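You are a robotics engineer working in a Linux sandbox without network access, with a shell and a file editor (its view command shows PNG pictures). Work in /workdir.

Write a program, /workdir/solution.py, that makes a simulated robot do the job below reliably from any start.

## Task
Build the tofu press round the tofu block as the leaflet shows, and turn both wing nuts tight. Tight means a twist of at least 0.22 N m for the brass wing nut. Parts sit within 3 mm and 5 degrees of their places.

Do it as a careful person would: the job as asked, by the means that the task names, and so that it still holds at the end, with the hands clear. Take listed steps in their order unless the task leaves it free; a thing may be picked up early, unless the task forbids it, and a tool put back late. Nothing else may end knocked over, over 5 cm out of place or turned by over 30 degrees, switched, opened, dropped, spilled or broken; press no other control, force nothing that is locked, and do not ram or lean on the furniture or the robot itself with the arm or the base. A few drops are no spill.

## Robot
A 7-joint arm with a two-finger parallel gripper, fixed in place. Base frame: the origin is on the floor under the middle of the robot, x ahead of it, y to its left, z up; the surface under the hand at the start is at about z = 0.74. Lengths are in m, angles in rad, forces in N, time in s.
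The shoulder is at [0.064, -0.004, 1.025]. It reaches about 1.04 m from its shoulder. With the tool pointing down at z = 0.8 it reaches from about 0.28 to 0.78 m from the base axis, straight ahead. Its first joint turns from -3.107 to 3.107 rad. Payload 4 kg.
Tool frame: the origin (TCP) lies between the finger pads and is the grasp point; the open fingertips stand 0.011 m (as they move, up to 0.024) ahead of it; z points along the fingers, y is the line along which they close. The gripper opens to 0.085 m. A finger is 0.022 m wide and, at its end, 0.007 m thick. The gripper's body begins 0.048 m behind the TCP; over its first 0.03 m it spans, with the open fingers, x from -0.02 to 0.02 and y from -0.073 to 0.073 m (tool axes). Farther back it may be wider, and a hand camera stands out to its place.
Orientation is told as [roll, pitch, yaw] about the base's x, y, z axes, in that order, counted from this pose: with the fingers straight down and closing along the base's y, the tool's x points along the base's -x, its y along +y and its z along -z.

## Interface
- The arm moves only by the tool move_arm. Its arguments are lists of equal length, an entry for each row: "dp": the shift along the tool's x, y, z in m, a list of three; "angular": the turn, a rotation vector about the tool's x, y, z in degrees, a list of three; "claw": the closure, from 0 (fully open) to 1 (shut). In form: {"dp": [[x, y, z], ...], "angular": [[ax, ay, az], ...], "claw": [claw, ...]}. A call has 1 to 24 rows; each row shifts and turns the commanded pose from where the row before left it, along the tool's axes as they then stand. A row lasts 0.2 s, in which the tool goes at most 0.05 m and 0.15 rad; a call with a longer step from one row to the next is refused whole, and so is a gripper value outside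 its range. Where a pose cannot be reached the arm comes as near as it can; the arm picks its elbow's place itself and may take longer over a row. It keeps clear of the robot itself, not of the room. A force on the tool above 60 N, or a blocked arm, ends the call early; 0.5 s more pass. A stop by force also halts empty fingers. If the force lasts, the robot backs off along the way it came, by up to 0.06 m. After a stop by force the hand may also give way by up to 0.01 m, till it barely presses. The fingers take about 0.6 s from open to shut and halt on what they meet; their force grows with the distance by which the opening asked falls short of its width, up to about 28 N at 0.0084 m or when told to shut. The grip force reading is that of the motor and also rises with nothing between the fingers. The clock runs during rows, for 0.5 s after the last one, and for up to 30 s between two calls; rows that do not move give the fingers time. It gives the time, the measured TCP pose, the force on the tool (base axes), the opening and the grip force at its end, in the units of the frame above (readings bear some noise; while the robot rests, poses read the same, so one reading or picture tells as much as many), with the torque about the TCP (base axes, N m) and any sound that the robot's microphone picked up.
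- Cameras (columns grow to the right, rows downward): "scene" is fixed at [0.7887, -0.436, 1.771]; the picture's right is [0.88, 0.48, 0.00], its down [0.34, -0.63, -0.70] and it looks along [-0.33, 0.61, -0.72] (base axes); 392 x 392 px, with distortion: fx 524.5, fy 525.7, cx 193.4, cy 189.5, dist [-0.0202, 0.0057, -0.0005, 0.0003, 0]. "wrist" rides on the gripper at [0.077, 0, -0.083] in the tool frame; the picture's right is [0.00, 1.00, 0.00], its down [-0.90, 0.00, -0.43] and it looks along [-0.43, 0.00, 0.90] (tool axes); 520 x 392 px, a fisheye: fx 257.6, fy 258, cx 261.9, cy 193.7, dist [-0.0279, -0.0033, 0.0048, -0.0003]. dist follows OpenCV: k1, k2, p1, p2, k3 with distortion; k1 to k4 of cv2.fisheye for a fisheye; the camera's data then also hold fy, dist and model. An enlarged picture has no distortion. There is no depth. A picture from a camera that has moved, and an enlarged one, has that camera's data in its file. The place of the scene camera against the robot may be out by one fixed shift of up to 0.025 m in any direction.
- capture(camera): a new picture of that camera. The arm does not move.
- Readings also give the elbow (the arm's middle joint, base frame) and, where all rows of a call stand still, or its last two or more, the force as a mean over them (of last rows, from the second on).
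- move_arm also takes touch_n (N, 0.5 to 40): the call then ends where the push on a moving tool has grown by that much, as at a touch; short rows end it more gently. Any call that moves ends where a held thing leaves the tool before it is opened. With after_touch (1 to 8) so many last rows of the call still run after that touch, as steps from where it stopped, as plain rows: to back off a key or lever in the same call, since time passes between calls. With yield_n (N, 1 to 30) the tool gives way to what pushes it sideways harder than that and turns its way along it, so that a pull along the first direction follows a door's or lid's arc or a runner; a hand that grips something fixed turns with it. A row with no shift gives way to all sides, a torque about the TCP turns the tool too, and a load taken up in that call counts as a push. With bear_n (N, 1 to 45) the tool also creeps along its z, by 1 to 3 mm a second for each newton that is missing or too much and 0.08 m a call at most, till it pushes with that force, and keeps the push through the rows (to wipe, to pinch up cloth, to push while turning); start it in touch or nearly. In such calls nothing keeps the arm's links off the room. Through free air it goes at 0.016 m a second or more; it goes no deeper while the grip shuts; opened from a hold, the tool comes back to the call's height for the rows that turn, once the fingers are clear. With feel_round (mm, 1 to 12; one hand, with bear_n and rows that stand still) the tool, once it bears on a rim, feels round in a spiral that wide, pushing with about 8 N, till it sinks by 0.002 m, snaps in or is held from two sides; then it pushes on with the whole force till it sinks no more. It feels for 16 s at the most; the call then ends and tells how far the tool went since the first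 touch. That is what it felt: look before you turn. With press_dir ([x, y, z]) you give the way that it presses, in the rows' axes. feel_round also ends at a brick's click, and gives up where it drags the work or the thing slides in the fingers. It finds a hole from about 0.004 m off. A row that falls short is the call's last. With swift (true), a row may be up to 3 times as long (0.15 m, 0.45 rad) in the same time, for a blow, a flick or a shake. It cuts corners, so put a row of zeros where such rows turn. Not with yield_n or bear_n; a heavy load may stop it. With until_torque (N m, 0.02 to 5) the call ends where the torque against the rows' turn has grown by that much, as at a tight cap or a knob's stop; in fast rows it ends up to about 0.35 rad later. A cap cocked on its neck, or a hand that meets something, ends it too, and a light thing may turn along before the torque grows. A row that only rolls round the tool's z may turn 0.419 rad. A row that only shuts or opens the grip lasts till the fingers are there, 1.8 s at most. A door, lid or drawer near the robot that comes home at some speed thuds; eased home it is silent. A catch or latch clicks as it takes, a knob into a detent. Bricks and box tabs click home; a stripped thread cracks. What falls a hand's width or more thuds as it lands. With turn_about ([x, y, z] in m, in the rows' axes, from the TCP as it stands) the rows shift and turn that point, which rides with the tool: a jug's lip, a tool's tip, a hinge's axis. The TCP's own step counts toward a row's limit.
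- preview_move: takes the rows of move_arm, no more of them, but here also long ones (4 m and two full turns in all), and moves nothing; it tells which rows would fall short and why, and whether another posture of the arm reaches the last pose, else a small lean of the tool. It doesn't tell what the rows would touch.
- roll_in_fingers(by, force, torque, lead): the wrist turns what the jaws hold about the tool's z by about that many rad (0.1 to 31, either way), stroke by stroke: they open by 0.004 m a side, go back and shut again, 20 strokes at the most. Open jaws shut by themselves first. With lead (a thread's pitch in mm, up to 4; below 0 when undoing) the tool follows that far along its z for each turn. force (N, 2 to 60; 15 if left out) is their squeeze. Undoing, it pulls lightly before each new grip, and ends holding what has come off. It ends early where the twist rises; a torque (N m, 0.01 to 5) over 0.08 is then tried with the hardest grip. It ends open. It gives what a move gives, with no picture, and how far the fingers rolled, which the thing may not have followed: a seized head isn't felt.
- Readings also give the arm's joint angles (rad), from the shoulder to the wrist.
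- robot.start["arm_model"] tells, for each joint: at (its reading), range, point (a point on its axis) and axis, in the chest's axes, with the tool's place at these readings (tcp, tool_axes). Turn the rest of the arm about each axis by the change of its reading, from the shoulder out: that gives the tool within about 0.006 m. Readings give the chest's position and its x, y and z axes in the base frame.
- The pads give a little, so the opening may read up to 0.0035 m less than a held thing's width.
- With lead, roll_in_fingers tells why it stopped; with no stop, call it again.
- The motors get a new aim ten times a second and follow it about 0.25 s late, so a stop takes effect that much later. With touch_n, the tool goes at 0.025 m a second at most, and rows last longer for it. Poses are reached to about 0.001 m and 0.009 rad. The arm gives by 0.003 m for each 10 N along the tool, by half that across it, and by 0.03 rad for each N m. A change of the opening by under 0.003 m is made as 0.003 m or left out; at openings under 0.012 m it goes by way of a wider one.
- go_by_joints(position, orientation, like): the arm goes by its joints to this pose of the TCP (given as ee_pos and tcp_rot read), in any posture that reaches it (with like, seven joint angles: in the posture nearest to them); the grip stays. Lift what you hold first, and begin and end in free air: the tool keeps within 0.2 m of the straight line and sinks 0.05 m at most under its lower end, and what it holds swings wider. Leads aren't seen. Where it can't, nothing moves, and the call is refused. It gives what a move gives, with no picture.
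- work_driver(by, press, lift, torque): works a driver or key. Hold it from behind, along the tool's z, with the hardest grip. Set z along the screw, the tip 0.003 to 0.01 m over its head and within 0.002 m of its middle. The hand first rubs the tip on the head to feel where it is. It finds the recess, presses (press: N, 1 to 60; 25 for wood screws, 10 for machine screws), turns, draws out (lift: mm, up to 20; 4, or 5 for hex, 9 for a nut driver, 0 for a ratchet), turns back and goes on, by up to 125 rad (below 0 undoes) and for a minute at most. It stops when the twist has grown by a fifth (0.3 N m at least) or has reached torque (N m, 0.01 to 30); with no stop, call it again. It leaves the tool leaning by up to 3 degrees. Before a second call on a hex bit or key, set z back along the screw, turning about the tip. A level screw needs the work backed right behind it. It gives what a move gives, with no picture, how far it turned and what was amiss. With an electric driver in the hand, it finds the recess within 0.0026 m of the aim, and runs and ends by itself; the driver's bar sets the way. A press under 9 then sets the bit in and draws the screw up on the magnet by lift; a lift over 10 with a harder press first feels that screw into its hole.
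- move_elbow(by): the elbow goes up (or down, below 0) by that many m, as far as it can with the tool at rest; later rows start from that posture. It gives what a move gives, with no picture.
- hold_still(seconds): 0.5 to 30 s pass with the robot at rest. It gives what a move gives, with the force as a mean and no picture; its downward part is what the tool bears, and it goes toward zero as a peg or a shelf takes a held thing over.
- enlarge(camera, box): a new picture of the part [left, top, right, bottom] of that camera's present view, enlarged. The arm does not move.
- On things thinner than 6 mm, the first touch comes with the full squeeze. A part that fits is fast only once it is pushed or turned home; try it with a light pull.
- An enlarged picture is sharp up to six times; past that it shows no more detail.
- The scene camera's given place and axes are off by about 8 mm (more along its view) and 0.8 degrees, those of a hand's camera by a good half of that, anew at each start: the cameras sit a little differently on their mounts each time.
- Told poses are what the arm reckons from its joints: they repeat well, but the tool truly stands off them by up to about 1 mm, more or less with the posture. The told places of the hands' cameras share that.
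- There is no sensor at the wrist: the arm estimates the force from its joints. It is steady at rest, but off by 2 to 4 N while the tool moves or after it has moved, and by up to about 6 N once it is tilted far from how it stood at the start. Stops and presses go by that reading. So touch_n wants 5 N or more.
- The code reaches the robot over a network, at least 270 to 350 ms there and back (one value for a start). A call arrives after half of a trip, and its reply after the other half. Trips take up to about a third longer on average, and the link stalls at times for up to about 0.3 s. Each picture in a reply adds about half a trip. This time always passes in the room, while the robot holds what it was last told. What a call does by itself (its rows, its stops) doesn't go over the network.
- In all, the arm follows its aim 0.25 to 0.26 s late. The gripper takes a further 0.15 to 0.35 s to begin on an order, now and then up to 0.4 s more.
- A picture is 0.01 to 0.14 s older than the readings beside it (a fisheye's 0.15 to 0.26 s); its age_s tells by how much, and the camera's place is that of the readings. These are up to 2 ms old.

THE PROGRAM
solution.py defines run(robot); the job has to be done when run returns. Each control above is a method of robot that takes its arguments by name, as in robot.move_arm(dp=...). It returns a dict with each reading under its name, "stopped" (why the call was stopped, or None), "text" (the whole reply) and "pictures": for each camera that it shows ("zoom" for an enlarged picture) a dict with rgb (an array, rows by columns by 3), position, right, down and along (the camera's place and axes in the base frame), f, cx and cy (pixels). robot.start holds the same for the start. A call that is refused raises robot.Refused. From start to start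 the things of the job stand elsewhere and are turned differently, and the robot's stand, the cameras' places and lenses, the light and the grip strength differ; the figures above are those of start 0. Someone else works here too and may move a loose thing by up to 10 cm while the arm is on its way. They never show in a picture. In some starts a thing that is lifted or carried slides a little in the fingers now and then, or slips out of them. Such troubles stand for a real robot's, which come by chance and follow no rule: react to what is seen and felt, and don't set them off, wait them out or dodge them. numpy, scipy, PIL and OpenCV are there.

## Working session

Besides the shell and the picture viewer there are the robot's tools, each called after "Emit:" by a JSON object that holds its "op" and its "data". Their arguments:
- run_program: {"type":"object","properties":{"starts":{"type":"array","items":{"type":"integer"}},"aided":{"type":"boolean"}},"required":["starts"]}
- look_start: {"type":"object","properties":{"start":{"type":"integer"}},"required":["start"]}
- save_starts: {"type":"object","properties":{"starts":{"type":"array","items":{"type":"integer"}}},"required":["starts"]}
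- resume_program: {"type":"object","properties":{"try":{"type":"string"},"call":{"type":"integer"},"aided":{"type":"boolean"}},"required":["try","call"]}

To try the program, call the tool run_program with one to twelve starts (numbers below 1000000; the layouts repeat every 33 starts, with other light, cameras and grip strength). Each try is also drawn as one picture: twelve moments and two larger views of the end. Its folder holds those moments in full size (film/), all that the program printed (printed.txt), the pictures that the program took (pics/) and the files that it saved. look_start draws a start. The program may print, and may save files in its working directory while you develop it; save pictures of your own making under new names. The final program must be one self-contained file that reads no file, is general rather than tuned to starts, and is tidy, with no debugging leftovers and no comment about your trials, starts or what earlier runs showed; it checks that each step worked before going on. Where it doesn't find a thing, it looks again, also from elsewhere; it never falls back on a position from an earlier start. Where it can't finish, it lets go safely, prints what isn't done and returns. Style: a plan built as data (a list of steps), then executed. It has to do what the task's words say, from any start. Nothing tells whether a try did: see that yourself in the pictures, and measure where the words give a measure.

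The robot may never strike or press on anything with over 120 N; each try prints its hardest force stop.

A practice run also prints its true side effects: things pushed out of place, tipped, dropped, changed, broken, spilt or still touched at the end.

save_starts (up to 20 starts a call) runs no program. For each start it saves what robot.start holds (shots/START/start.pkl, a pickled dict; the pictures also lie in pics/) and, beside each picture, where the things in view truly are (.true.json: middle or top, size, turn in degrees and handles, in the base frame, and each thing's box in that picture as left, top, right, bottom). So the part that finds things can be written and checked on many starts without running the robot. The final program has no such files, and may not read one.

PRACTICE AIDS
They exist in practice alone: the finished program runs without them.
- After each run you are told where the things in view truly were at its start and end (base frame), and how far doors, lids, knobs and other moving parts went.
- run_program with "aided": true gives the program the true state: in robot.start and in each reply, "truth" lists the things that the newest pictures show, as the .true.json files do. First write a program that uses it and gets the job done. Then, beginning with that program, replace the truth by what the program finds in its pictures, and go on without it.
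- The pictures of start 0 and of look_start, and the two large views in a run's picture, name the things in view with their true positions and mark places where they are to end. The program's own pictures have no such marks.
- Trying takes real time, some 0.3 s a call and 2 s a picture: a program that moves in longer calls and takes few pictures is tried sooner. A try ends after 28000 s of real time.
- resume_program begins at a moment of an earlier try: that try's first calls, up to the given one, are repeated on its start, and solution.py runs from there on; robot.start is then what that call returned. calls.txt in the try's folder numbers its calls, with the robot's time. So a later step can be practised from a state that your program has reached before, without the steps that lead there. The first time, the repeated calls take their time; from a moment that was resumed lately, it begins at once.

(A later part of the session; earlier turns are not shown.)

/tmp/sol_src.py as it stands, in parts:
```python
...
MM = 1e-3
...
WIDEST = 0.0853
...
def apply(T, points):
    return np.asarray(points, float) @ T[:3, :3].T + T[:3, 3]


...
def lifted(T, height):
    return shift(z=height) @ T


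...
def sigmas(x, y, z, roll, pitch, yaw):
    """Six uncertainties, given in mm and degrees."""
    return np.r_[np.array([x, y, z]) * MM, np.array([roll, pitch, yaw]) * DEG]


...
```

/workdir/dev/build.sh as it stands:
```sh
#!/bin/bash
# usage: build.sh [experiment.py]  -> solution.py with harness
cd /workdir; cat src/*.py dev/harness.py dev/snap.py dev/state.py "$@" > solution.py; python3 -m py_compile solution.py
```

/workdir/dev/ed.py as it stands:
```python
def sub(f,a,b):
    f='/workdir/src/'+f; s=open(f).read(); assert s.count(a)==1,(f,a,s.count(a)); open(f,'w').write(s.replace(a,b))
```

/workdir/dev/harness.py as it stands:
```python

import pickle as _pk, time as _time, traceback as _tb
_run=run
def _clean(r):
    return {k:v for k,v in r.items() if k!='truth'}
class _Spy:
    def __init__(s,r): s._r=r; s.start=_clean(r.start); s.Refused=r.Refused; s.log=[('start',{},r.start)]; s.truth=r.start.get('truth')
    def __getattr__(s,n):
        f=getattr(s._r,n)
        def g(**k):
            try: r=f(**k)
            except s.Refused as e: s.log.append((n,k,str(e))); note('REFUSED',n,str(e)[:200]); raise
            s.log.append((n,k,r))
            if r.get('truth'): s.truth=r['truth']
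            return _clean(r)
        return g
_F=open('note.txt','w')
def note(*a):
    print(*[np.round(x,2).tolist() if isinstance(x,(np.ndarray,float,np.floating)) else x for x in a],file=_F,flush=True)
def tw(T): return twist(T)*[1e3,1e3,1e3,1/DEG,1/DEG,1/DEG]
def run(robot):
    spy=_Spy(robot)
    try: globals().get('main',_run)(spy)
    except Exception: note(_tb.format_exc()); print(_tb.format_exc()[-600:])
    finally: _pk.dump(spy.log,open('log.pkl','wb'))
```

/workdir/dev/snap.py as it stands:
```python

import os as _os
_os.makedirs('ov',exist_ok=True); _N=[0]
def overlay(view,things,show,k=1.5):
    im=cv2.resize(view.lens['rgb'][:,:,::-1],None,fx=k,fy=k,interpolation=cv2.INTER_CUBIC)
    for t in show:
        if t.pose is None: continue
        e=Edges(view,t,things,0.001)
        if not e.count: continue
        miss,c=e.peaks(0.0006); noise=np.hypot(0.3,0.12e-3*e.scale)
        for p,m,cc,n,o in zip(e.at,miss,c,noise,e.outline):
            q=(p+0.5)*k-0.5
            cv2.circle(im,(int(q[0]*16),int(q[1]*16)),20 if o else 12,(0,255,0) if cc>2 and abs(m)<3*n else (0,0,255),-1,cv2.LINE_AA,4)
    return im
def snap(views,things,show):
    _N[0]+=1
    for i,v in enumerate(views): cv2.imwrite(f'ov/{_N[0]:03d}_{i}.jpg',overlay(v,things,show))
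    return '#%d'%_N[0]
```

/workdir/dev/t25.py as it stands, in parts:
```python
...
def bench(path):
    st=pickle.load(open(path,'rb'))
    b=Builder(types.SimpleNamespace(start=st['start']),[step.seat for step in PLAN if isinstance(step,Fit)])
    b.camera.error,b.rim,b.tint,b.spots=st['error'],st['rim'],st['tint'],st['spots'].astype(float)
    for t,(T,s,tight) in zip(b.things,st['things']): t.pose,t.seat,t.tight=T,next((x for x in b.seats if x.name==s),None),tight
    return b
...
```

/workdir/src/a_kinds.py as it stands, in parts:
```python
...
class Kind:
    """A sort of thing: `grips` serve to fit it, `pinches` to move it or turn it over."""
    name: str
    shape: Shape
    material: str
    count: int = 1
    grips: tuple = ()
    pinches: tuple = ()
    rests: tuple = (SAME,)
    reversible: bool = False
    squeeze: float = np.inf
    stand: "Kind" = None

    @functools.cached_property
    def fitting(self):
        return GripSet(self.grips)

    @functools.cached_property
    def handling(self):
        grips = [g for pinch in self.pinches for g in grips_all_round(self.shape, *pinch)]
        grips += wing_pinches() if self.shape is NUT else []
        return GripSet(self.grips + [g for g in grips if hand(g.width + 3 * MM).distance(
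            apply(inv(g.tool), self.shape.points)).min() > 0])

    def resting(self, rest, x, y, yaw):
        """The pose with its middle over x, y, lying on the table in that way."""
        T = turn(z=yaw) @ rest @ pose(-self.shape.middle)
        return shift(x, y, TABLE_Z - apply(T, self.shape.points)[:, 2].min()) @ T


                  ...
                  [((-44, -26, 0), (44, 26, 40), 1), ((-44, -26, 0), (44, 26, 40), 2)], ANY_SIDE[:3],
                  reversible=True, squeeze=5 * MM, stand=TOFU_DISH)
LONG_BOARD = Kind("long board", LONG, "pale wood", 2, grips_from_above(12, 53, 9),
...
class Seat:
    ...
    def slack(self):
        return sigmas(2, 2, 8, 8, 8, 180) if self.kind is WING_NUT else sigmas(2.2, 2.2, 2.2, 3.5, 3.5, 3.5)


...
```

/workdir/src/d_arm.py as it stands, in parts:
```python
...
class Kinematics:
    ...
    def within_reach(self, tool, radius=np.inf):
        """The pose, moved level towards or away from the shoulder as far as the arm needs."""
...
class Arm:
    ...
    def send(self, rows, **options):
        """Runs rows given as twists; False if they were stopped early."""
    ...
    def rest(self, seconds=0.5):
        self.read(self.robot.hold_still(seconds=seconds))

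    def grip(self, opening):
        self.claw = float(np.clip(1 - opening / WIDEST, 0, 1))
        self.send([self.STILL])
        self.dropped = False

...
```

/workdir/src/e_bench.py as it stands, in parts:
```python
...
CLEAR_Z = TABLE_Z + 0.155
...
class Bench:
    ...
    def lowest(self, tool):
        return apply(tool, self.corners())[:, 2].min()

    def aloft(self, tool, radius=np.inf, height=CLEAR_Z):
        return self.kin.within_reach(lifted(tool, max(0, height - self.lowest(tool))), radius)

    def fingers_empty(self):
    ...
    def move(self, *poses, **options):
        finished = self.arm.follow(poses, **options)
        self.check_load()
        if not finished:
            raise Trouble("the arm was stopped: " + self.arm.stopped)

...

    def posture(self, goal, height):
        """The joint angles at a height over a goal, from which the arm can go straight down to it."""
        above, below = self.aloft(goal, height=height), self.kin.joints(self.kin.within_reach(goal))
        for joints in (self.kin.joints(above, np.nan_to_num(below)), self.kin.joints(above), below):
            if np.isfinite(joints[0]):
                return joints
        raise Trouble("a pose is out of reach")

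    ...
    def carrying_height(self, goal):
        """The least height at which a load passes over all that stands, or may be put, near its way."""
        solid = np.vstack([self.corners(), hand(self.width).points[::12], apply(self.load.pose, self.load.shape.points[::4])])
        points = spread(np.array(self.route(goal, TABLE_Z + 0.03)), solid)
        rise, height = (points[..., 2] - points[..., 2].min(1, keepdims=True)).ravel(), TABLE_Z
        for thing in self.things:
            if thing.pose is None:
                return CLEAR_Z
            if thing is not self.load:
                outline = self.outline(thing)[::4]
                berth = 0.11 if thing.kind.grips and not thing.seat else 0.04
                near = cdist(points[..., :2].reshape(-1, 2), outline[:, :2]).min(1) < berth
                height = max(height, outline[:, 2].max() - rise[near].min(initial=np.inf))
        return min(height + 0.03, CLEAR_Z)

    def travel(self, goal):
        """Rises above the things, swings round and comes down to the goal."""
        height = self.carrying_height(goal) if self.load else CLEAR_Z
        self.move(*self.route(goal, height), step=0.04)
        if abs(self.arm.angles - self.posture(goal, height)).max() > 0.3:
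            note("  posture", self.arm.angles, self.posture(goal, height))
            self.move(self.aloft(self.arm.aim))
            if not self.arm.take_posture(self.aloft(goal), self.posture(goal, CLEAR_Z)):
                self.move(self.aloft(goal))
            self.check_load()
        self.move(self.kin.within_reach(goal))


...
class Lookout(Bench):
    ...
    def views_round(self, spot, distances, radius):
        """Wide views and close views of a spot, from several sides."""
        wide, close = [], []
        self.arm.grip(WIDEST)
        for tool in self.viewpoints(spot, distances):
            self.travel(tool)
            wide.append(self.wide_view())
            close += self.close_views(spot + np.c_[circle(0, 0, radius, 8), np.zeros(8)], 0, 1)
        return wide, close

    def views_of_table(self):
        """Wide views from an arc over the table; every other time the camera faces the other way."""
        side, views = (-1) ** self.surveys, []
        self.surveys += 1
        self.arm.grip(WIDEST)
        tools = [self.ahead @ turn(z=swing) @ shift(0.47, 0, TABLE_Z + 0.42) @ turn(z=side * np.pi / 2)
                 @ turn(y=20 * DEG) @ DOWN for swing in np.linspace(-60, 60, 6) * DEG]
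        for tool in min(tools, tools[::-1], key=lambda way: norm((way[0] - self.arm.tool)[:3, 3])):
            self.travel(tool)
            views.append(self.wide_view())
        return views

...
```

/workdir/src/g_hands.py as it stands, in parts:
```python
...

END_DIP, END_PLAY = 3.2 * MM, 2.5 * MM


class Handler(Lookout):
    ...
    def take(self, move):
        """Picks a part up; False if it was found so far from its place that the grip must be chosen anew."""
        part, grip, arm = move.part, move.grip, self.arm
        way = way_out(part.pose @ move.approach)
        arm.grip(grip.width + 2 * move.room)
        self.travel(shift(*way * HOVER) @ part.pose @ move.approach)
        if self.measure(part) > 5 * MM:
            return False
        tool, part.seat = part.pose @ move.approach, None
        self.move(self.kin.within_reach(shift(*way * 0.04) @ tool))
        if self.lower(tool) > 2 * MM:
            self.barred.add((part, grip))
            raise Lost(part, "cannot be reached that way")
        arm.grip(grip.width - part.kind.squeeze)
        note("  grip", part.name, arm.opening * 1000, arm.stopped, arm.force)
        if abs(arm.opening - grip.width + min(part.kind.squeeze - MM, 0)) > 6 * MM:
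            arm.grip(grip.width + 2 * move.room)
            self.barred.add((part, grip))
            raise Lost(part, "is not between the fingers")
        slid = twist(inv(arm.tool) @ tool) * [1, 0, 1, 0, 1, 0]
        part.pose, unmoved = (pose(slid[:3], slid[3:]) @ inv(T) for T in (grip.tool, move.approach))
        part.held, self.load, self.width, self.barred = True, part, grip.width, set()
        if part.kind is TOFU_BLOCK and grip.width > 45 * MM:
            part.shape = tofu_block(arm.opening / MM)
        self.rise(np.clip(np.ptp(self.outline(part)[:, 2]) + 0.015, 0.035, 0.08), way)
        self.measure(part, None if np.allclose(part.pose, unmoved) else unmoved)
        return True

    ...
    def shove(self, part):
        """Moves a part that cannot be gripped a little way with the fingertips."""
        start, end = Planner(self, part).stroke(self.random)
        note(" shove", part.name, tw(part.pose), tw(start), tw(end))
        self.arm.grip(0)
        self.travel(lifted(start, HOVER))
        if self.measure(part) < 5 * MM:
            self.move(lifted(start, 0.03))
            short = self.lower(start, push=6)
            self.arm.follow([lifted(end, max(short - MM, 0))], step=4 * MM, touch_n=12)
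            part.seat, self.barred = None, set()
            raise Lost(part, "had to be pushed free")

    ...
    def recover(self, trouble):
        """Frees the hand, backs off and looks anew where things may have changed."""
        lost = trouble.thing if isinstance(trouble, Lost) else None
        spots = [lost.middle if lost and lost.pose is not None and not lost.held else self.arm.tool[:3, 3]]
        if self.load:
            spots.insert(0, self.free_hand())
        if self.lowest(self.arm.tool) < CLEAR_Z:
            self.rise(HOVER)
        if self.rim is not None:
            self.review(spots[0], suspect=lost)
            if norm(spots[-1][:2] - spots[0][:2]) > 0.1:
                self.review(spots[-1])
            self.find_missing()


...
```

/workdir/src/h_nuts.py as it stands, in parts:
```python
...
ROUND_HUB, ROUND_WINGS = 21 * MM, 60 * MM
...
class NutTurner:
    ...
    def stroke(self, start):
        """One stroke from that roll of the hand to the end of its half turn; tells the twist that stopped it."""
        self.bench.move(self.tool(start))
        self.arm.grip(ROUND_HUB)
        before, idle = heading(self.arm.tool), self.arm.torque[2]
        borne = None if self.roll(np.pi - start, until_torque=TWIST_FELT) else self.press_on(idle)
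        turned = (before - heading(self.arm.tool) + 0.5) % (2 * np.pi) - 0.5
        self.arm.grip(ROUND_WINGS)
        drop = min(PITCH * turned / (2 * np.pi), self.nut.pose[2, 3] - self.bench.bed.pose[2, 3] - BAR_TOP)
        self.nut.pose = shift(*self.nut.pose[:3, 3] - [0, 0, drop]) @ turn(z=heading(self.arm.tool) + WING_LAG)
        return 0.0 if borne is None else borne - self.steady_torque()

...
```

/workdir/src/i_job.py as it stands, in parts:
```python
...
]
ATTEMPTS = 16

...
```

```bash
cd /workdir/dev && grep -n "CLEAR_Z\|squeeze\|arm.grip" ../src/*.py && python3 - <<'E'
from ed import sub
sub('a_kinds.py','    squeeze: float = np.inf\n','    soft: bool = False\n')
sub('a_kinds.py','squeeze=5 * MM','soft=True')
sub('a_kinds.py','sigmas(2, 2, 8, 8, 8, 180)','sigmas(2, 2, 11, 8, 8, 180)')
sub('d_arm.py','''    def grip(self, opening):
        self.claw = float(np.clip(1 - opening / WIDEST, 0, 1))
        self.send([self.STILL])
''','''    def grip(self, opening, settle=False):
        self.claw = float(np.clip(1 - opening / WIDEST, 0, 1))
        self.send([self.STILL])
        if settle:
            self.rest(1.5)
''')
sub('g_hands.py','END_DIP, END_PLAY = 3.2 * MM, 2.5 * MM\n','END_DIP, END_PLAY = 3.2 * MM, 2.5 * MM\nSOFT_SQUEEZE = 5 * MM\n')
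sub('g_hands.py','''        arm.grip(grip.width - part.kind.squeeze)
''','''        for opening in (grip.width + 2 * MM, grip.width - SOFT_SQUEEZE) if part.kind.soft else (0,):
            arm.grip(opening, settle=part.kind.soft)
''')
sub('g_hands.py','abs(arm.opening - grip.width + min(part.kind.squeeze - MM, 0)) > 6 * MM','abs(arm.opening - grip.width + 2 * MM * part.kind.soft) > 6 * MM')
sub('g_hands.py','''        arm.grip(grip.width + 2 * move.room)
        self.travel(''','''        self.ready(grip.width + 2 * move.room)
        self.travel(''')
sub('g_hands.py','        self.arm.grip(0)\n','        self.ready(0)\n')
sub('g_hands.py','if self.lowest(self.arm.tool) < CLEAR_Z:','if self.lowest(self.arm.tool) < self.ceiling():')
sub('h_nuts.py','''        self.arm.grip(ROUND_WINGS)
        self.bench.travel(''','''        self.bench.ready(ROUND_WINGS)
        self.bench.travel(''')
sub('e_bench.py','''        wide, close = [], []
        self.arm.grip(WIDEST)
''','''        wide, close = [], []
        self.ready(WIDEST)
''')
sub('e_bench.py','''        self.surveys += 1
        self.arm.grip(WIDEST)
''','''        self.surveys += 1
        self.ready(WIDEST)
''')
sub('e_bench.py','''    def aloft(self, tool, radius=np.inf, height=CLEAR_Z):
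        return self.kin.within_reach(lifted(tool, max(0, height - self.lowest(tool))), radius)
''','''    def ceiling(self):
        """A height at which the hand and its load pass over all parts."""
        tops = [apply(t.pose, t.shape.corners)[:, 2].max() for t in self.things
                if t.kind.grips and t.pose is not None and not t.held]
        return max(CLEAR_Z, max(tops, default=0) + 0.02)

    def aloft(self, tool, radius=np.inf, height=None):
        return self.kin.within_reach(lifted(tool, max(0, (height or self.ceiling()) - self.lowest(tool))), radius)
''')
sub('e_bench.py','''    def posture(self, goal, height):''','''    def ready(self, opening):
        """Rises clear of all things, and only then sets the empty fingers."""
        if self.lowest(self.arm.tool) < self.ceiling() - 5 * MM:
            self.move(self.aloft(self.arm.aim))
        self.arm.grip(opening)

    def posture(self, goal, height):''')
sub('e_bench.py','''                return CLEAR_Z
''','''                return self.ceiling()
''')
sub('e_bench.py','return min(height + 0.03, CLEAR_Z)','return min(height + 0.03, self.ceiling())')
sub('e_bench.py','if self.load else CLEAR_Z','if self.load else self.ceiling()')
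sub('e_bench.py','self.posture(goal, CLEAR_Z)','self.posture(goal, self.ceiling())')
sub('i_job.py','ATTEMPTS = 16','ATTEMPTS = 40')
E
grep -n "CLEAR_Z" ../src/*.py; cd ..; grep -vE "posture|cand |confirm|stroke|steady|seated|  bed #|measure" runs/038_start17/note.txt | sed -n 14,60p | cut -c1-170
```

```text
../src/a_kinds.py:78:    squeeze: float = np.inf
../src/a_kinds.py:111:                  reversible=True, squeeze=5 * MM, stand=TOFU_DISH)
../src/e_bench.py:5:CLEAR_Z = TABLE_Z + 0.155
../src/e_bench.py:75:    def aloft(self, tool, radius=np.inf, height=CLEAR_Z):
../src/e_bench.py:132:                return CLEAR_Z
../src/e_bench.py:138:        return min(height + 0.03, CLEAR_Z)
../src/e_bench.py:142:        height = self.carrying_height(goal) if self.load else CLEAR_Z
../src/e_bench.py:147:            if not self.arm.take_posture(self.aloft(goal), self.posture(goal, CLEAR_Z)):
../src/e_bench.py:174:        self.arm.grip(WIDEST)
../src/e_bench.py:185:        self.arm.grip(WIDEST)
../src/g_hands.py:31:        arm.grip(grip.width + 2 * move.room)
../src/g_hands.py:40:        arm.grip(grip.width - part.kind.squeeze)
../src/g_hands.py:42:        if abs(arm.opening - grip.width + min(part.kind.squeeze - MM, 0)) > 6 * MM:
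../src/g_hands.py:43:            arm.grip(grip.width + 2 * move.room)
../src/g_hands.py:58:        self.arm.grip(max(self.width, self.arm.opening) + 2 * room)
../src/g_hands.py:90:        self.arm.grip(0)
../src/g_hands.py:117:        if self.lowest(self.arm.tool) < CLEAR_Z:
../src/h_nuts.py:90:        self.arm.grip(ROUND_HUB)
../src/h_nuts.py:94:        self.arm.grip(ROUND_WINGS)
../src/h_nuts.py:104:        self.arm.grip(ROUND_WINGS)
../src/e_bench.py:5:CLEAR_Z = TABLE_Z + 0.155
../src/e_bench.py:79:        return max(CLEAR_Z, max(tops, default=0) + 0.02)
  found cross bar 1.84 [642.73, -210.13, 739.79, -0.25, 0.03, -101.58]
  found lid 1.8 [449.85, -313.37, 739.41, -0.12, 0.17, 163.24]
  found long board 1.89 [570.72, 365.31, 745.76, 0.12, -0.05, -88.12]
  found long board 1.84 [520.35, 363.43, 745.46, 0.39, 0.41, 91.96]
  found short board 1.73 [420.83, 360.5, 745.75, 0.04, 0.26, 91.89]
  found short board 1.72 [470.17, 361.93, 745.82, 0.29, 0.34, 91.67]
  found wing nut 1.54 [293.05, 299.08, 749.18, 32.03, 108.68, 108.56]
  found wing nut 1.52 [612.42, 357.14, 748.91, 61.29, 80.46, 80.47]
  found rack 1.52 [495.11, 362.8, 739.77, 0.61, 0.11, 92.09]
  found dish 1.51 [450.9, -142.78, 739.08, -1.01, -0.57, -91.63]
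  survey #1 [2.02, -4.61, -2.45, -0.46, -0.03, -0.02]
STEP fitting the drain board 51
 move drain board True 0.2 9.0 [618.65, -12.02, 740.01, 0.17, 0.15, -131.94] [515.11, 165.23, 757.53, -0.01, -0.03, -153.33] [-12.69, 0.0, 24.81, -0.0, -165.0, -0.0]
  grip drain board 51.5 None [-0.01, -0.22, 3.01]
  at entry [0.75, 0.26, 12.38, -0.03, -0.22, -0.14] 3.5 end 1.0
  down 0.0 [-0.04, 0.18, 4.48, -0.01, 0.28, -0.0] [0.28, -0.31, 0.1]
  review #8
STEP fitting the tofu 100
 move tofu True 0.12 9.0 [447.86, -144.66, 745.36, -0.09, -0.22, -94.43] [515.16, 165.28, 771.88, -0.04, -0.04, 26.66] [0.0, -0.0, 27.51, -180.0, 0.0, 0.0]
TROUBLE the tofu slipped out of the fingers 111
  found tofu 1.57 [448.41, -145.38, 744.84, -0.58, 0.03, 85.61]
  review #10
STEP fitting the tofu 139
 move tofu True 0.12 9.0 [448.42, -145.4, 744.86, -0.63, 0.04, 85.61] [515.16, 165.28, 771.88, 0.06, -0.05, -153.34] [-0.0, 0.0, 27.51, 0.0, 180.0, 0.0]
  at entry [-0.3, -0.07, 8.57, 0.13, -0.02, -0.13] 0.7 end 0.0
  down 0.0 [-0.27, 0.34, 0.26, 0.13, -0.1, -0.21] [-0.46, 1.38, -0.02]
  review #19
STEP fitting the tofu 195
 move tofu True 0.07 9.0 [517.9, 165.63, 771.36, 1.46, -0.79, -152.7] [514.94, 165.37, 772.0, 0.08, -0.07, -153.34] [-0.0, 0.0, 27.51, 0.0, 180.0, 0.0]
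  at entry [0.08, 0.38, 8.03, 0.16, -0.23, 0.15] 0.7 end 0.0
  down 0.0 [-0.36, 0.53, 1.33, -0.26, 0.01, 0.08] [-0.39, 0.1, -0.55]
  review #29
STEP fitting the first long board 247
 move long board True 0.15 9.0 [520.02, 363.44, 745.57, 0.39, 0.46, 92.16] [498.96, 197.51, 753.83, -0.0, -0.05, 26.66] [9.0, -0.0, 77.27, -180.0, 0.0, 0.0]
  grip long board 12.0 None [-1.03, -0.58, 0.4]
  at entry [-0.93, 0.1, 16.23, 0.16, -0.05, 0.2] 7.5 end 1.0
  down 0.0 [-0.82, -0.32, 7.3, 0.15, 0.07, 0.18] [-1.03, -0.54, -0.21]
  review #36
STEP fitting the second long board 294
 move long board True 0.2 9.0 [570.54, 365.15, 745.37, 0.04, 0.05, -88.14] [531.24, 133.11, 754.36, 0.06, 0.11, -153.28] [-9.0, 0.0, 77.27, 0.0, 180.0, 0.0]
  grip long board 12.0 None [0.17, 1.31, 0.97]
  at entry [0.8, -0.12, 15.88, -0.07, -0.2, 0.23] 7.5 end 1.0
  down 0.0 [0.63, -0.03, 6.89, -0.06, -0.19, 0.29] [1.22, 0.26, 0.74]
  review #43
STEP fitting the first short board 341
 move short board True 0.27 9.0 [420.15, 360.24, 745.75, -0.04, 0.39, 92.37] [563.23, 189.45, 762.54, 0.1, -0.04, -63.31] [20.05, -0.0, 67.74, -179.01, 0.0, 18.82]
  grip short board 12.0 None [-0.5, 0.54, 1.35]
```

```bash
cd /workdir; for s in 19 20 21; do echo == $s; grep -B7 -A4 "TROUBLE the wing nut is not where" runs/038_start$s/note.txt | grep -vE "posture|cand |confirm|seated" | cut -c1-220; done
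```

```text
== 19
  grip wing nut 46.1 None [-1.55, -0.92, 2.5]
  measure #85 wing nut 0.99 [-0.16, 0.22, -0.59, -0.31, 0.01, 0.01]
  measure #86 wing nut 1.0 [-0.03, 0.0, 0.0, -0.0, 0.0, 0.0]
  measure #87 wing nut 1.0 [-0.01, 0.0, 0.0, -0.0, -0.0, 0.0]
  measure #88 wing nut 0.62 [-1.96, -0.02, 0.97, -0.02, -5.34, 0.02]
 move wing nut False 8.37 9.0 [492.39, 438.6, 748.98, 88.47, 19.33, 19.36] [500.0, 430.0, 740.0, 0.0, 0.0, 120.0] [-0.0, 15.41, 26.1, 100.84, -100.84, 41.77]
  measure #89 wing nut 0.48 [-0.11, 0.05, -0.78, 0.02, 3.29, -0.02]
TROUBLE the wing nut is not where it was 879
== 20
  measure #82 wing nut 0.97 [-0.07, -0.08, 0.35, -0.0, -0.04, 0.01]
  grip wing nut 45.9 None [1.03, 0.66, -4.18]
  measure #83 wing nut 0.92 [-0.41, -4.84, 1.29, -26.12, 0.69, -0.73]
  measure #84 wing nut 0.98 [-0.04, 1.24, 0.1, 2.9, 0.04, 0.06]
  measure #85 wing nut 0.99 [0.01, -0.0, 0.0, 0.0, 0.0, 0.01]
  measure #86 wing nut 0.39 [0.24, 0.01, -0.15, -0.0, -0.03, -0.0]
TROUBLE the wing nut is not where it was 736
== 21
  measure #62 wing nut 1.0 [-0.95, 0.01, -0.85, 0.05, 0.7, -0.01]
  grip wing nut 45.9 None [-0.07, 0.73, 1.55]
  measure #63 wing nut 1.0 [0.19, 0.35, 0.35, 0.06, 0.0, -0.0]
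  measure #64 wing nut 1.0 [0.06, -1.54, -0.05, -3.59, 0.03, -0.01]
  measure #65 wing nut 1.0 [0.0, 0.0, 0.0, -0.0, 0.0, -0.0]
  measure #66 wing nut 0.43 [0.02, 0.0, -0.33, 0.0, -1.24, 0.0]
TROUBLE the wing nut is not where it was 501
```

```bash
cd /workdir && dev/build.sh && rm -f runs/02*/log.pkl && df -h . | tail -1
```

```text
/dev/vda        252G  9.0G   73G  11% /
```

Emit:
{"op": "run_program", "data": {"starts": [18,22,23,24,25,26,27,28], "aided": true}}

```text
start 18: the program ran to its end; ended at 6509 s after 2800 calls; force stops 0; side effects: none; picture: runs/039_start18/film.png
truly, at the start (base frame, m): steel press bed middle [0.45, 0.106, 0.805], turned 101.0 degrees; slatted drain board middle [0.446, -0.062, 0.747], turned -165.0 degrees; firm tofu block middle [0.36, -0.231, 0.765], turned -102.0 degrees; long side board middle [0.636, 0.312, 0.78], turned -87.0 degrees; long side board middle [0.686, 0.315, 0.78], turned -87.0 degrees; short end board middle [0.536, 0.308, 0.776], turned -87.0 degrees; short end board middle [0.586, 0.31, 0.776], turned -87.0 degrees; press lid middle [0.518, -0.307, 0.755], turned -60.0 degrees; dark cross bar middle [0.563, -0.075, 0.747], turned 91.0 degrees; brass wing nut middle [0.352, 0.283, 0.749], turned 115.0 degrees; brass wing nut middle [0.484, 0.459, 0.749], turned -161.0 degrees; board rack middle [0.611, 0.311, 0.749], turned -87.0 degrees
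truly, at the end (base frame, m): steel press bed middle [0.45, 0.106, 0.805], turned 101.0 degrees; slatted drain board middle [0.45, 0.107, 0.765], turned -79.0 degrees; firm tofu block middle [0.451, 0.106, 0.792], turned 101.0 degrees; long side board middle [0.655, 0.108, 0.746], turned 38.0 degrees; long side board middle [0.686, 0.315, 0.78], turned -87.0 degrees; short end board middle [0.536, 0.308, 0.776], turned -87.0 degrees; short end board middle [0.427, 0.294, 0.77], turned 84.0 degrees; press lid middle [0.518, -0.307, 0.755], turned -60.0 degrees; dark cross bar middle [0.563, -0.075, 0.747], turned 91.0 degrees; brass wing nut middle [0.352, 0.283, 0.749], turned 115.0 degrees; brass wing nut middle [0.484, 0.459, 0.749], turned -161.0 degrees; board rack middle [0.611, 0.311, 0.749], turned -87.0 degrees
While fitting the tofu: the tofu slipped out of the fingers.
The long board does not sit right yet.
While finding all parts: the long board cannot be found.
While finding all parts: the long board cannot be found.
While fitting the first long board: the long board is not where it was.
While fitting the first long board: the long board is not where it was.
While fitting the first long board: the long board is not where it was.
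While fitting the first long board: the long board is not where it was.
While fitting the first long board: the long board slipped out of the fingers.
While fitting the first long board: the long board is not where it was.
While fitting the first long board: the long board is not where it was.
While fitting the first long board: the long board is not where it was.
While fitting the first long board: the long board is not where it was.
While fitting the first long board: the long board is not where it was.
While fitting the first long board: the long board slipped out of the fingers.
While fitting the first long board: the long board is not where it was.
While fitting the first long board: the long board is not where it was.
While fitting the first long board: the long board is not where it was.
While fitting the first long board: the long board is not where it was.
While fitting the first long board: the long board is not where it was.
While fitting the first long board: the long board is not where it was.
While fitting the first long board: the long board slipped out of the fingers.
While finding all parts: the short board cannot be found.
While finding all parts: the short board cannot be found.
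While finding all parts: the short board cannot be found.
While finding all parts: the short board cannot be found.
While finding all parts: the short board cannot be found.
While finding all parts: the short board cannot be found.
While fitting the first long board: the short board is not where it was.
While fitting the first long board: the short board slipped out of the fingers.
Not done: fitting the first long board; fitting the second long board; fitting the first short board; fitting the second short board; fitting the lid; fitting the cross bar; fitting the first wing nut; tightening the first wing nut; fitting the second wing nut; tightening the second wing nut; checking the finished press.

start 22: the program ran to its end; ended at 1915 s after 902 calls; force stops 0; side effects: none; picture: runs/039_start22/film.png
truly, at the start (base frame, m): steel press bed middle [0.331, 0.431, 0.805], turned 135.0 degrees; slatted drain board middle [0.585, 0.184, 0.747], turned -29.0 degrees; firm tofu block middle [0.391, 0.171, 0.765], turned -42.0 degrees; long side board middle [0.126, 0.547, 0.78], turned -27.0 degrees; long side board middle [0.149, 0.591, 0.78], turned -27.0 degrees; short end board middle [0.08, 0.458, 0.776], turned -27.0 degrees; short end board middle [0.103, 0.502, 0.776], turned -27.0 degrees; press lid middle [0.791, 0.208, 0.755], turned 111.0 degrees; dark cross bar middle [0.559, 0.372, 0.747], turned -43.0 degrees; brass wing nut middle [0.171, 0.349, 0.749], turned 151.0 degrees; brass wing nut middle [0.271, 0.25, 0.749], turned 133.0 degrees; board rack middle [0.115, 0.525, 0.749], turned -27.0 degrees
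truly, at the end (base frame, m): steel press bed middle [0.331, 0.431, 0.805], turned 135.0 degrees; long side board middle [0.306, 0.405, 0.788], turned -45.0 degrees; long side board middle [0.357, 0.456, 0.788], turned -45.0 degrees; short end board middle [0.293, 0.469, 0.792], turned -135.0 degrees; short end board middle [0.37, 0.393, 0.792], turned -135.0 degrees; press lid middle [0.331, 0.432, 0.828], turned -45.0 degrees; dark cross bar middle [0.331, 0.432, 0.851], turned 135.0 degrees; brass wing nut middle [0.269, 0.493, 0.87], turned 141.0 degrees; brass wing nut middle [0.393, 0.369, 0.87], turned 114.0 degrees; board rack middle [0.115, 0.525, 0.749], turned -27.0 degrees; blue tofu dish middle [0.391, 0.171, 0.745], turned -39.0 degrees; leaflet middle [0.667, 0.576, 0.873], turned -41.0 degrees
While finding all parts: the arm was stopped: stopped in row 1: the arm was blocked (arm near the robot's body); the commanded pose is now the measured one.
While finding all parts: the arm was stopped: stopped in row 4: the arm was blocked (arm near the robot's body); the commanded pose is now the measured one.
While finding all parts: the arm was stopped: stopped in row 2: the arm was blocked (arm near the robot's body); the commanded pose is now the measured one.
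While finding all parts: the arm was stopped: stopped in row 3: the arm was blocked (arm near the robot's body); the commanded pose is now the measured one.
While finding all parts: the arm was stopped: stopped in row 9: the arm was blocked (arm near the robot's body); the commanded pose is now the measured one.
A wing nut is down on the bar with a twist of 0.56 N m.
A wing nut is down on the bar with a twist of 0.53 N m.
The press is built and both wing nuts are tight.

start 23: the program ran to its end; ended at 1748 s after 858 calls; force stops 0; side effects: none; picture: runs/039_start23/film.png
truly, at the start (base frame, m): steel press bed middle [0.477, 0.129, 0.805], turned -88.0 degrees; slatted drain board middle [0.493, -0.073, 0.747], turned -104.0 degrees; firm tofu block middle [0.369, -0.1, 0.765], turned -93.0 degrees; long side board middle [0.547, 0.423, 0.78], turned -100.0 degrees; long side board middle [0.596, 0.414, 0.78], turned -100.0 degrees; short end board middle [0.449, 0.44, 0.776], turned -100.0 degrees; short end board middle [0.498, 0.431, 0.776], turned -100.0 degrees; press lid middle [0.672, -0.185, 0.755], turned -79.0 degrees; dark cross bar middle [0.605, 0.093, 0.747], turned 98.0 degrees; brass wing nut middle [0.358, 0.272, 0.749], turned 165.0 degrees; brass wing nut middle [0.363, 0.178, 0.749], turned -138.0 degrees; blue tofu dish middle [0.369, -0.1, 0.745], turned -90.0 degrees
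truly, at the end (base frame, m): steel press bed middle [0.477, 0.129, 0.805], turned -88.0 degrees; long side board middle [0.441, 0.128, 0.788], turned -88.0 degrees; long side board middle [0.513, 0.13, 0.788], turned -88.0 degrees; short end board middle [0.476, 0.182, 0.792], turned -178.0 degrees; short end board middle [0.479, 0.075, 0.792], turned -178.0 degrees; press lid middle [0.478, 0.129, 0.828], turned 92.0 degrees; dark cross bar middle [0.477, 0.129, 0.851], turned 92.0 degrees; brass wing nut middle [0.48, 0.041, 0.87], turned 56.0 degrees; brass wing nut middle [0.474, 0.217, 0.87], turned 85.0 degrees; board rack middle [0.522, 0.427, 0.749], turned -100.0 degrees; leaflet middle [0.783, 0.14, 0.873], turned -93.0 degrees; blue tofu dish middle [0.369, -0.1, 0.745], turned -90.0 degrees
A wing nut is down on the bar with a twist of 0.35 N m.
A wing nut is down on the bar with a twist of 0.51 N m.
The press is built and both wing nuts are tight.

start 24: the program ran to its end; ended at 1913 s after 944 calls; force stops 0; side effects: none; picture: runs/039_start24/film.png
truly, at the start (base frame, m): steel press bed middle [0.576, 0.185, 0.805], turned 37.0 degrees; slatted drain board middle [0.374, 0.183, 0.747], turned 95.0 degrees; firm tofu block middle [0.347, -0.139, 0.765], turned -90.0 degrees; long side board middle [0.638, 0.447, 0.78], turned -66.0 degrees; long side board middle [0.684, 0.468, 0.78], turned -66.0 degrees; short end board middle [0.547, 0.406, 0.776], turned -66.0 degrees; short end board middle [0.593, 0.427, 0.776], turned -66.0 degrees; press lid middle [0.486, -0.221, 0.755], turned 57.0 degrees; dark cross bar middle [0.721, -0.13, 0.747], turned -157.0 degrees; brass wing nut middle [0.404, 0.518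, 0.749], turned 40.0 degrees; brass wing nut middle [0.312, 0.273, 0.749], turned -56.0 degrees
truly, at the end (base frame, m): steel press bed middle [0.576, 0.185, 0.805], turned 37.0 degrees; firm tofu block middle [0.578, 0.186, 0.792], turned 37.0 degrees; long side board middle [0.598, 0.157, 0.788], turned -143.0 degrees; long side board middle [0.555, 0.214, 0.788], turned 37.0 degrees; short end board middle [0.534, 0.153, 0.792], turned -53.0 degrees; short end board middle [0.62, 0.219, 0.792], turned 127.0 degrees; press lid middle [0.578, 0.186, 0.828], turned 37.0 degrees; dark cross bar middle [0.577, 0.185, 0.851], turned -143.0 degrees; brass wing nut middle [0.506, 0.132, 0.87], turned 65.0 degrees; brass wing nut middle [0.646, 0.238, 0.87], turned -107.0 degrees; leaflet middle [0.848, 0.156, 0.873], turned -90.0 degrees; board rack middle [0.63, 0.443, 0.749], turned -67.0 degrees; blue tofu dish middle [0.347, -0.139, 0.745], turned -87.0 degrees
While fitting the first short board: the short board is not where it was.
A wing nut is down on the bar with a twist of 0.45 N m.
A wing nut is down on the bar with a twist of 0.40 N m.
The press is built and both wing nuts are tight.

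start 25: the program ran to its end; ended at 2063 s after 989 calls; force stops 0; side effects: none; picture: runs/039_start25/film.png
truly, at the start (base frame, m): steel press bed middle [0.565, 0.185, 0.805], turned 90.0 degrees; slatted drain board middle [0.348, 0.083, 0.747], turned 169.0 degrees; firm tofu block middle [0.326, -0.107, 0.765], turned -104.0 degrees; long side board middle [0.487, 0.447, 0.78], turned -98.0 degrees; long side board middle [0.537, 0.44, 0.78], turned -98.0 degrees; short end board middle [0.388, 0.461, 0.776], turned -98.0 degrees; short end board middle [0.437, 0.454, 0.776], turned -98.0 degrees; press lid middle [0.645, -0.173, 0.755], turned -165.0 degrees; dark cross bar middle [0.515, -0.049, 0.747], turned -103.0 degrees; brass wing nut middle [0.416, 0.154, 0.749], turned 150.0 degrees; brass wing nut middle [0.279, 0.349, 0.749], turned 112.0 degrees; blue tofu dish middle [0.326, -0.107, 0.745], turned -101.0 degrees
truly, at the end (base frame, m): steel press bed middle [0.565, 0.186, 0.805], turned 90.0 degrees; long side board middle [0.529, 0.185, 0.788], turned -90.0 degrees; long side board middle [0.601, 0.186, 0.788], turned -90.0 degrees; short end board middle [0.565, 0.24, 0.792], turned -180.0 degrees; short end board middle [0.565, 0.132, 0.792], turned -180.0 degrees; press lid middle [0.565, 0.186, 0.828], turned -90.0 degrees; dark cross bar middle [0.566, 0.186, 0.851], turned -90.0 degrees; brass wing nut middle [0.566, 0.098, 0.87], turned 55.0 degrees; brass wing nut middle [0.565, 0.274, 0.87], turned -93.0 degrees; leaflet middle [0.777, 0.156, 0.873], turned -84.0 degrees; board rack middle [0.462, 0.451, 0.749], turned -98.0 degrees; blue tofu dish middle [0.326, -0.107, 0.745], turned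 -101.0 degrees
A wing nut is down on the bar with a twist of 0.40 N m.
While fitting the second wing nut: the wing nut is not between the fingers.
While fitting the second wing nut: the wing nut slipped out of the fingers.
While fitting the second wing nut: the wing nut slipped out of the fingers.
A wing nut is down on the bar with a twist of 0.66 N m.
The press is built and both wing nuts are tight.

start 26: the program ran to its end; ended at 1853 s after 913 calls; force stops 0; side effects: none; picture: runs/039_start26/film.png
truly, at the start (base frame, m): steel press bed middle [0.544, 0.245, 0.805], turned 128.0 degrees; slatted drain board middle [0.636, -0.017, 0.747], turned -68.0 degrees; firm tofu block middle [0.344, -0.077, 0.765], turned -73.0 degrees; long side board middle [0.437, 0.514, 0.78], turned -85.0 degrees; long side board middle [0.487, 0.519, 0.78], turned -85.0 degrees; short end board middle [0.338, 0.506, 0.776], turned -85.0 degrees; short end board middle [0.387, 0.51, 0.776], turned -85.0 degrees; press lid middle [0.51, 0.026, 0.755], turned 149.0 degrees; dark cross bar middle [0.617, -0.157, 0.747], turned 178.0 degrees; brass wing nut middle [0.24, 0.548, 0.749], turned 75.0 degrees; brass wing nut middle [0.381, 0.225, 0.749], turned 168.0 degrees; board rack middle [0.412, 0.512, 0.749], turned -85.0 degrees
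truly, at the end (base frame, m): steel press bed middle [0.543, 0.245, 0.805], turned 128.0 degrees; firm tofu block middle [0.543, 0.245, 0.792], turned 129.0 degrees; long side board middle [0.515, 0.222, 0.788], turned 128.0 degrees; long side board middle [0.571, 0.267, 0.788], turned 128.0 degrees; short end board middle [0.509, 0.287, 0.792], turned -142.0 degrees; short end board middle [0.577, 0.202, 0.792], turned -142.0 degrees; press lid middle [0.543, 0.245, 0.828], turned 128.0 degrees; dark cross bar middle [0.542, 0.245, 0.851], turned 128.0 degrees; brass wing nut middle [0.598, 0.176, 0.87], turned -159.0 degrees; brass wing nut middle [0.489, 0.314, 0.87], turned 103.0 degrees; leaflet middle [0.789, 0.163, 0.873], turned -90.0 degrees; board rack middle [0.412, 0.512, 0.749], turned -85.0 degrees; blue tofu dish middle [0.344, -0.077, 0.745], turned -70.0 degrees
While fitting the tofu: the tofu is not between the fingers.
A wing nut is down on the bar with a twist of 0.62 N m.
While fitting the second wing nut: the wing nut slipped out of the fingers.
A wing nut is down on the bar with a twist of 0.52 N m.
The press is built and both wing nuts are tight.

start 27: the program ran to its end; ended at 2557 s after 1154 calls; force stops 0; side effects: none; picture: runs/039_start27/film.png
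truly, at the start (base frame, m): steel press bed middle [0.536, 0.05, 0.805], turned 159.0 degrees; slatted drain board middle [0.743, 0.175, 0.747], turned 97.0 degrees; firm tofu block middle [0.496, -0.183, 0.765], turned -97.0 degrees; long side board middle [0.589, 0.334, 0.78], turned -86.0 degrees; long side board middle [0.639, 0.337, 0.78], turned -86.0 degrees; short end board middle [0.489, 0.327, 0.776], turned -86.0 degrees; short end board middle [0.539, 0.331, 0.776], turned -86.0 degrees; press lid middle [0.55, -0.379, 0.755], turned 152.0 degrees; dark cross bar middle [0.712, -0.117, 0.747], turned 98.0 degrees; brass wing nut middle [0.409, 0.323, 0.749], turned -15.0 degrees; brass wing nut middle [0.471, 0.527, 0.749], turned 109.0 degrees; blue tofu dish middle [0.496, -0.183, 0.745], turned -94.0 degrees
truly, at the end (base frame, m): steel press bed middle [0.536, 0.05, 0.805], turned 159.0 degrees; long side board middle [0.549, 0.083, 0.788], turned 159.0 degrees; long side board middle [0.523, 0.016, 0.788], turned 159.0 degrees; short end board middle [0.587, 0.03, 0.792], turned -111.0 degrees; short end board middle [0.486, 0.069, 0.792], turned 69.0 degrees; press lid middle [0.536, 0.05, 0.828], turned 159.0 degrees; dark cross bar middle [0.537, 0.05, 0.851], turned 159.0 degrees; brass wing nut middle [0.454, 0.081, 0.87], turned -101.0 degrees; brass wing nut middle [0.618, 0.018, 0.87], turned 77.0 degrees; board rack middle [0.564, 0.332, 0.749], turned -86.0 degrees; blue tofu dish middle [0.497, -0.183, 0.745], turned -94.0 degrees
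While fitting the tofu: the tofu is not between the fingers.
While fitting the second short board: the short board slipped out of the fingers.
While fitting the lid: the lid slipped out of the fingers.
While fitting the first wing nut: the wing nut slipped out of the fingers.
While fitting the first wing nut: the wing nut slipped out of the fingers.
While fitting the first wing nut: the wing nut slipped out of the fingers.
A wing nut is down on the bar with a twist of 0.42 N m.
While fitting the second wing nut: the wing nut had to be pushed free.
A wing nut is down on the bar with a twist of 0.37 N m.
The press is built and both wing nuts are tight.

start 28: the program ran to its end; ended at 1713 s after 858 calls; force stops 0; side effects: none; picture: runs/039_start28/film.png
truly, at the start (base frame, m): steel press bed middle [0.616, 0.177, 0.805], turned -6.0 degrees; slatted drain board middle [0.544, 0.005, 0.747], turned 110.0 degrees; firm tofu block middle [0.422, -0.105, 0.765], turned -100.0 degrees; long side board middle [0.532, 0.445, 0.78], turned -118.0 degrees; long side board middle [0.577, 0.422, 0.78], turned -118.0 degrees; short end board middle [0.444, 0.492, 0.776], turned -118.0 degrees; short end board middle [0.488, 0.469, 0.776], turned -118.0 degrees; press lid middle [0.416, 0.08, 0.755], turned 83.0 degrees; dark cross bar middle [0.729, -0.22, 0.747], turned 173.0 degrees; brass wing nut middle [0.628, 0.305, 0.749], turned -124.0 degrees; brass wing nut middle [0.456, 0.301, 0.749], turned -137.0 degrees; blue tofu dish middle [0.422, -0.105, 0.745], turned -97.0 degrees; board rack middle [0.51, 0.457, 0.749], turned -118.0 degrees
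truly, at the end (base frame, m): steel press bed middle [0.616, 0.177, 0.805], turned -6.0 degrees; long side board middle [0.62, 0.213, 0.788], turned 174.0 degrees; long side board middle [0.613, 0.142, 0.788], turned 174.0 degrees; short end board middle [0.67, 0.173, 0.792], turned -96.0 degrees; short end board middle [0.562, 0.183, 0.792], turned -96.0 degrees; press lid middle [0.618, 0.178, 0.828], turned -6.0 degrees; dark cross bar middle [0.617, 0.178, 0.851], turned 174.0 degrees; brass wing nut middle [0.529, 0.186, 0.87], turned 88.0 degrees; brass wing nut middle [0.704, 0.169, 0.87], turned 84.0 degrees; leaflet middle [0.894, 0.174, 0.873], turned -90.0 degrees; blue tofu dish middle [0.422, -0.105, 0.745], turned -97.0 degrees; board rack middle [0.51, 0.457, 0.749], turned -118.0 degrees
While fitting the tofu: the tofu slipped out of the fingers.
A wing nut is down on the bar with a twist of 0.55 N m.
A wing nut is down on the bar with a twist of 0.38 N m.
The press is built and both wing nuts are tight.
```

```bash
cd /workdir && awk '/STEP fitting the first long/{p=1} p' runs/039_start18/note.txt | grep -vE "posture|confirm" | cut -c1-190 | head -90
```

```text
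STEP fitting the first long board 211
 move long board True 0.26 9.0 [585.41, 315.68, 746.28, 0.36, -0.25, -87.55] [414.33, 98.02, 753.81, -0.01, -0.1, -79.15] [-9.0, 0.0, 77.27, 0.0, 180.0, 0.0]
  measure #20 long board 0.69 [-1.58, 0.52, -0.13, -0.11, -0.0, 0.09]
  grip long board 12.2 None [-0.14, -0.14, 0.91]
  measure #21 long board 0.66 [-0.04, -0.16, -6.86, -0.13, 0.8, -0.15]
  measure #22 long board 0.64 [0.01, 0.01, -0.01, 0.0, 0.01, -0.05]
  bed #23 [0.03, -0.21, 0.15, 0.05, -0.05, 0.14] 0.92 [6.68, -0.08, 4.1, 0.18, -5.38, -0.37] 0.67
  measure #24 long board 0.68 [1.41, 0.05, -1.06, 0.02, -0.75, -0.04]
  bed #25 [0.31, 0.28, 0.17, -0.0, 0.0, 0.01] 0.95 [-4.14, 0.0, -2.93, -0.0, 3.28, 0.07] 0.81
  bed #26 [0.11, -0.12, -0.02, 0.0, 0.0, -0.03] 0.92 [-0.74, -0.14, 0.75, -0.1, 0.4, 0.05] 0.82
  at entry [0.56, -0.77, 15.97, 0.15, 0.02, 0.03] 7.5 end 1.0
  bed #27 [0.01, 0.04, -0.04, 0.0, -0.0, -0.05] 0.91 [-0.02, -0.03, -0.01, 0.01, -0.02, 0.01] 0.9
  down 0.0 [0.16, 0.36, 7.31, 0.05, -0.05, 0.08] [-0.6, 0.67, 1.05]
  seated tofu 0.08 [0.85, 0.87, 0.87, 0.87] [0.05, -0.02, 31.16, 0.34, 0.34, -179.99]
    cand long board False 0.7 0.3 [237.34, 240.62, 739.97, -0.08, -0.0, -104.11]
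    cand long board False 0.7 0.31 [238.53, 266.66, 740.0, -0.01, -0.06, -100.73]
    cand long board False 0.53 0.21 [241.67, 188.65, 811.8, -67.86, 70.21, 68.1]
    cand long board False 0.73 0.37 [250.07, 178.69, 740.04, 0.06, -0.02, -90.52]
    cand long board True 0.74 0.24 [297.68, 265.57, 809.72, -85.78, -48.41, -38.98]
    cand long board True 0.65 0.17 [240.36, 311.44, 810.97, 98.83, -77.97, -11.44]
    cand long board True 0.74 0.24 [241.89, 293.47, 812.7, 97.79, -73.76, -6.32]
    cand long board True 0.88 0.47 [243.99, 228.91, 810.7, -64.43, 112.56, 96.51]
  found long board 0.88 [243.99, 228.91, 810.7, -64.43, 112.56, 96.51]
  seated long board 0.08 [0.25, 0.26, 0.31, 0.3] [0.48, 44.24, 7.9, 0.08, -11.23, 179.42]
  review #28
STEP finding all parts 267
    cand long board False 0.92 0.48 [549.91, -289.62, 746.06, 80.87, -46.63, -46.79]
    cand long board False 0.95 0.49 [490.9, -323.37, 746.16, 52.55, 90.77, 90.72]
    cand long board False 0.68 0.22 [541.36, -322.47, 739.99, -0.02, -0.01, -69.18]
    cand long board False 0.67 0.23 [526.13, -276.35, 808.02, 146.12, -105.11, 0.03]
    cand long board True 0.71 0.26 [545.81, -304.69, 836.63, -117.0, 73.44, 73.7]
    cand long board True 0.76 0.34 [510.61, -251.29, 780.9, 48.53, -2.91, 107.32]
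    cand long board True 0.69 0.29 [512.85, -256.31, 801.89, 64.88, -28.66, 103.47]
    cand long board True 0.9 0.45 [498.66, -330.46, 742.88, -66.16, 39.68, -50.31]
    cand long board False 0.72 0.27 [528.23, -288.59, 739.19, -0.27, -0.51, 120.16]
    cand long board False 0.58 0.19 [547.08, -291.35, 745.83, 81.0, -46.63, -46.47]
    cand long board False 0.67 0.29 [530.46, -293.46, 807.34, 89.78, 155.92, 0.74]
    cand long board False 0.48 0.13 [547.43, -322.5, 812.03, -87.3, 55.35, 87.58]
    cand long board True 0.68 0.28 [528.43, -289.01, 738.8, -0.6, -0.35, 120.24]
    cand long board True 0.59 0.23 [545.45, -290.33, 742.91, 77.77, -43.07, -50.26]
    cand long board True 0.54 0.22 [553.24, -328.63, 834.28, -59.92, -100.72, -35.24]
    cand long board True 0.45 0.14 [562.85, -345.64, 790.38, -17.29, -44.37, -60.45]
  found long board 0.72 [528.23, -288.59, 739.19, -0.27, -0.51, 120.16]
  review #29
TROUBLE the long board cannot be found 312
    cand long board False 0.63 0.2 [545.08, -289.89, 745.15, 80.94, -46.52, -46.6]
    cand long board False 0.62 0.21 [486.36, -324.19, 745.39, 52.17, 90.89, 90.86]
    cand long board False 0.68 0.27 [531.13, -293.59, 739.43, 0.27, 0.36, 120.14]
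    cand long board False 0.68 0.28 [501.71, -316.36, 806.27, 155.31, -89.18, -1.01]
    cand long board True 0.64 0.21 [545.58, -291.07, 746.91, 88.73, -50.17, -44.81]
    cand long board True 0.59 0.23 [539.68, -304.2, 744.12, -6.2, -2.11, 122.02]
    cand long board True 0.57 0.21 [494.69, -315.34, 741.76, -5.65, 3.25, -59.79]
    cand long board True 0.52 0.16 [490.85, -323.41, 743.33, -62.53, 39.84, -55.9]
  found long board 0.68 [501.71, -316.36, 806.27, 155.31, -89.18, -1.01]
  review #30
    cand long board False 0.69 0.23 [543.36, -318.89, 812.11, -90.82, 52.23, 90.76]
    cand long board False 0.82 0.39 [496.11, -332.69, 746.0, 52.26, 90.86, 90.94]
    cand long board False 0.82 0.38 [541.85, -293.11, 746.07, 81.16, -46.09, -46.06]
    cand long board False 0.69 0.26 [527.29, -289.98, 739.94, 0.2, -0.11, -59.69]
    cand long board True 0.91 0.51 [231.2, 476.07, 829.05, -85.48, 105.32, 72.99]
    cand long board True 0.8 0.36 [498.57, -330.33, 740.77, 41.78, 72.14, 102.63]
    cand long board True 0.79 0.39 [538.46, -309.11, 839.85, -65.02, -113.18, -33.73]
    cand long board True 0.75 0.34 [542.3, -289.88, 742.61, -19.32, -34.03, 116.25]
    cand long board False 0.57 0.26 [211.81, 498.53, 739.14, -0.24, -0.04, -90.03]
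    cand long board False 0.54 0.23 [211.54, 463.42, 738.87, -0.37, 0.22, -90.03]
    cand long board False 0.57 0.27 [211.99, 535.21, 739.09, -0.18, -0.17, -90.06]
    cand long board False 0.67 0.4 [226.29, 305.24, 812.0, 67.82, 70.25, -67.82]
    cand long board True 0.61 0.3 [220.15, 489.19, 791.7, -21.62, -64.27, -94.34]
    cand long board True 0.64 0.38 [199.79, 488.35, 828.92, -103.01, 86.36, 8.27]
    cand long board True 0.62 0.32 [224.9, 509.61, 783.24, 50.07, 7.86, -74.92]
    cand long board True 0.62 0.37 [200.03, 503.43, 828.22, -86.6, -113.11, -76.32]
  found long board 0.67 [226.29, 305.24, 812.0, 67.82, 70.25, -67.82]
  review #31
STEP finding all parts 381
    cand long board False 0.96 0.45 [549.75, -289.22, 745.98, 80.92, -46.55, -46.68]
    cand long board False 0.74 0.25 [528.35, -285.4, 740.02, -0.01, -0.0, 107.66]
    cand long board False 0.88 0.39 [539.09, -301.16, 740.54, -0.3, -0.45, 120.27]
    cand long board False 0.8 0.32 [529.76, -296.72, 808.0, -162.12, 78.15, -0.08]
    cand long board True 0.9 0.41 [534.94, -292.81, 746.1, -6.11, -9.8, 119.83]
    cand long board True 0.94 0.45 [524.48, -274.52, 747.81, -3.74, -11.26, 118.98]
    cand long board True 0.88 0.4 [523.09, -303.93, 813.5, -142.01, 79.95, -0.22]
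    cand long board True 0.88 0.41 [496.63, -318.85, 744.03, 19.12, 37.5, 115.04]
    cand long board False 0.63 0.25 [545.84, -319.06, 738.53, 0.38, -0.33, -59.84]
    cand long board False 0.66 0.28 [533.82, -298.38, 738.47, 0.43, -0.28, -59.82]
    cand long board False 0.56 0.2 [487.59, -324.54, 745.8, 52.37, 90.92, 90.79]
    cand long board False 0.55 0.19 [546.3, -290.07, 745.75, 80.93, -46.61, -46.59]
    cand long board True 0.54 0.19 [546.31, -291.36, 742.33, -48.42, -86.01, 93.86]
    cand long board True 0.5 0.2 [510.53, -258.32, 802.44, 63.14, -33.34, 105.51]
    cand long board True 0.55 0.2 [551.65, -326.11, 822.43, -52.63, -88.38, -41.88]
    cand long board True 0.51 0.2 [522.08, -277.16, 808.14, 74.96, -40.35, 99.87]
```

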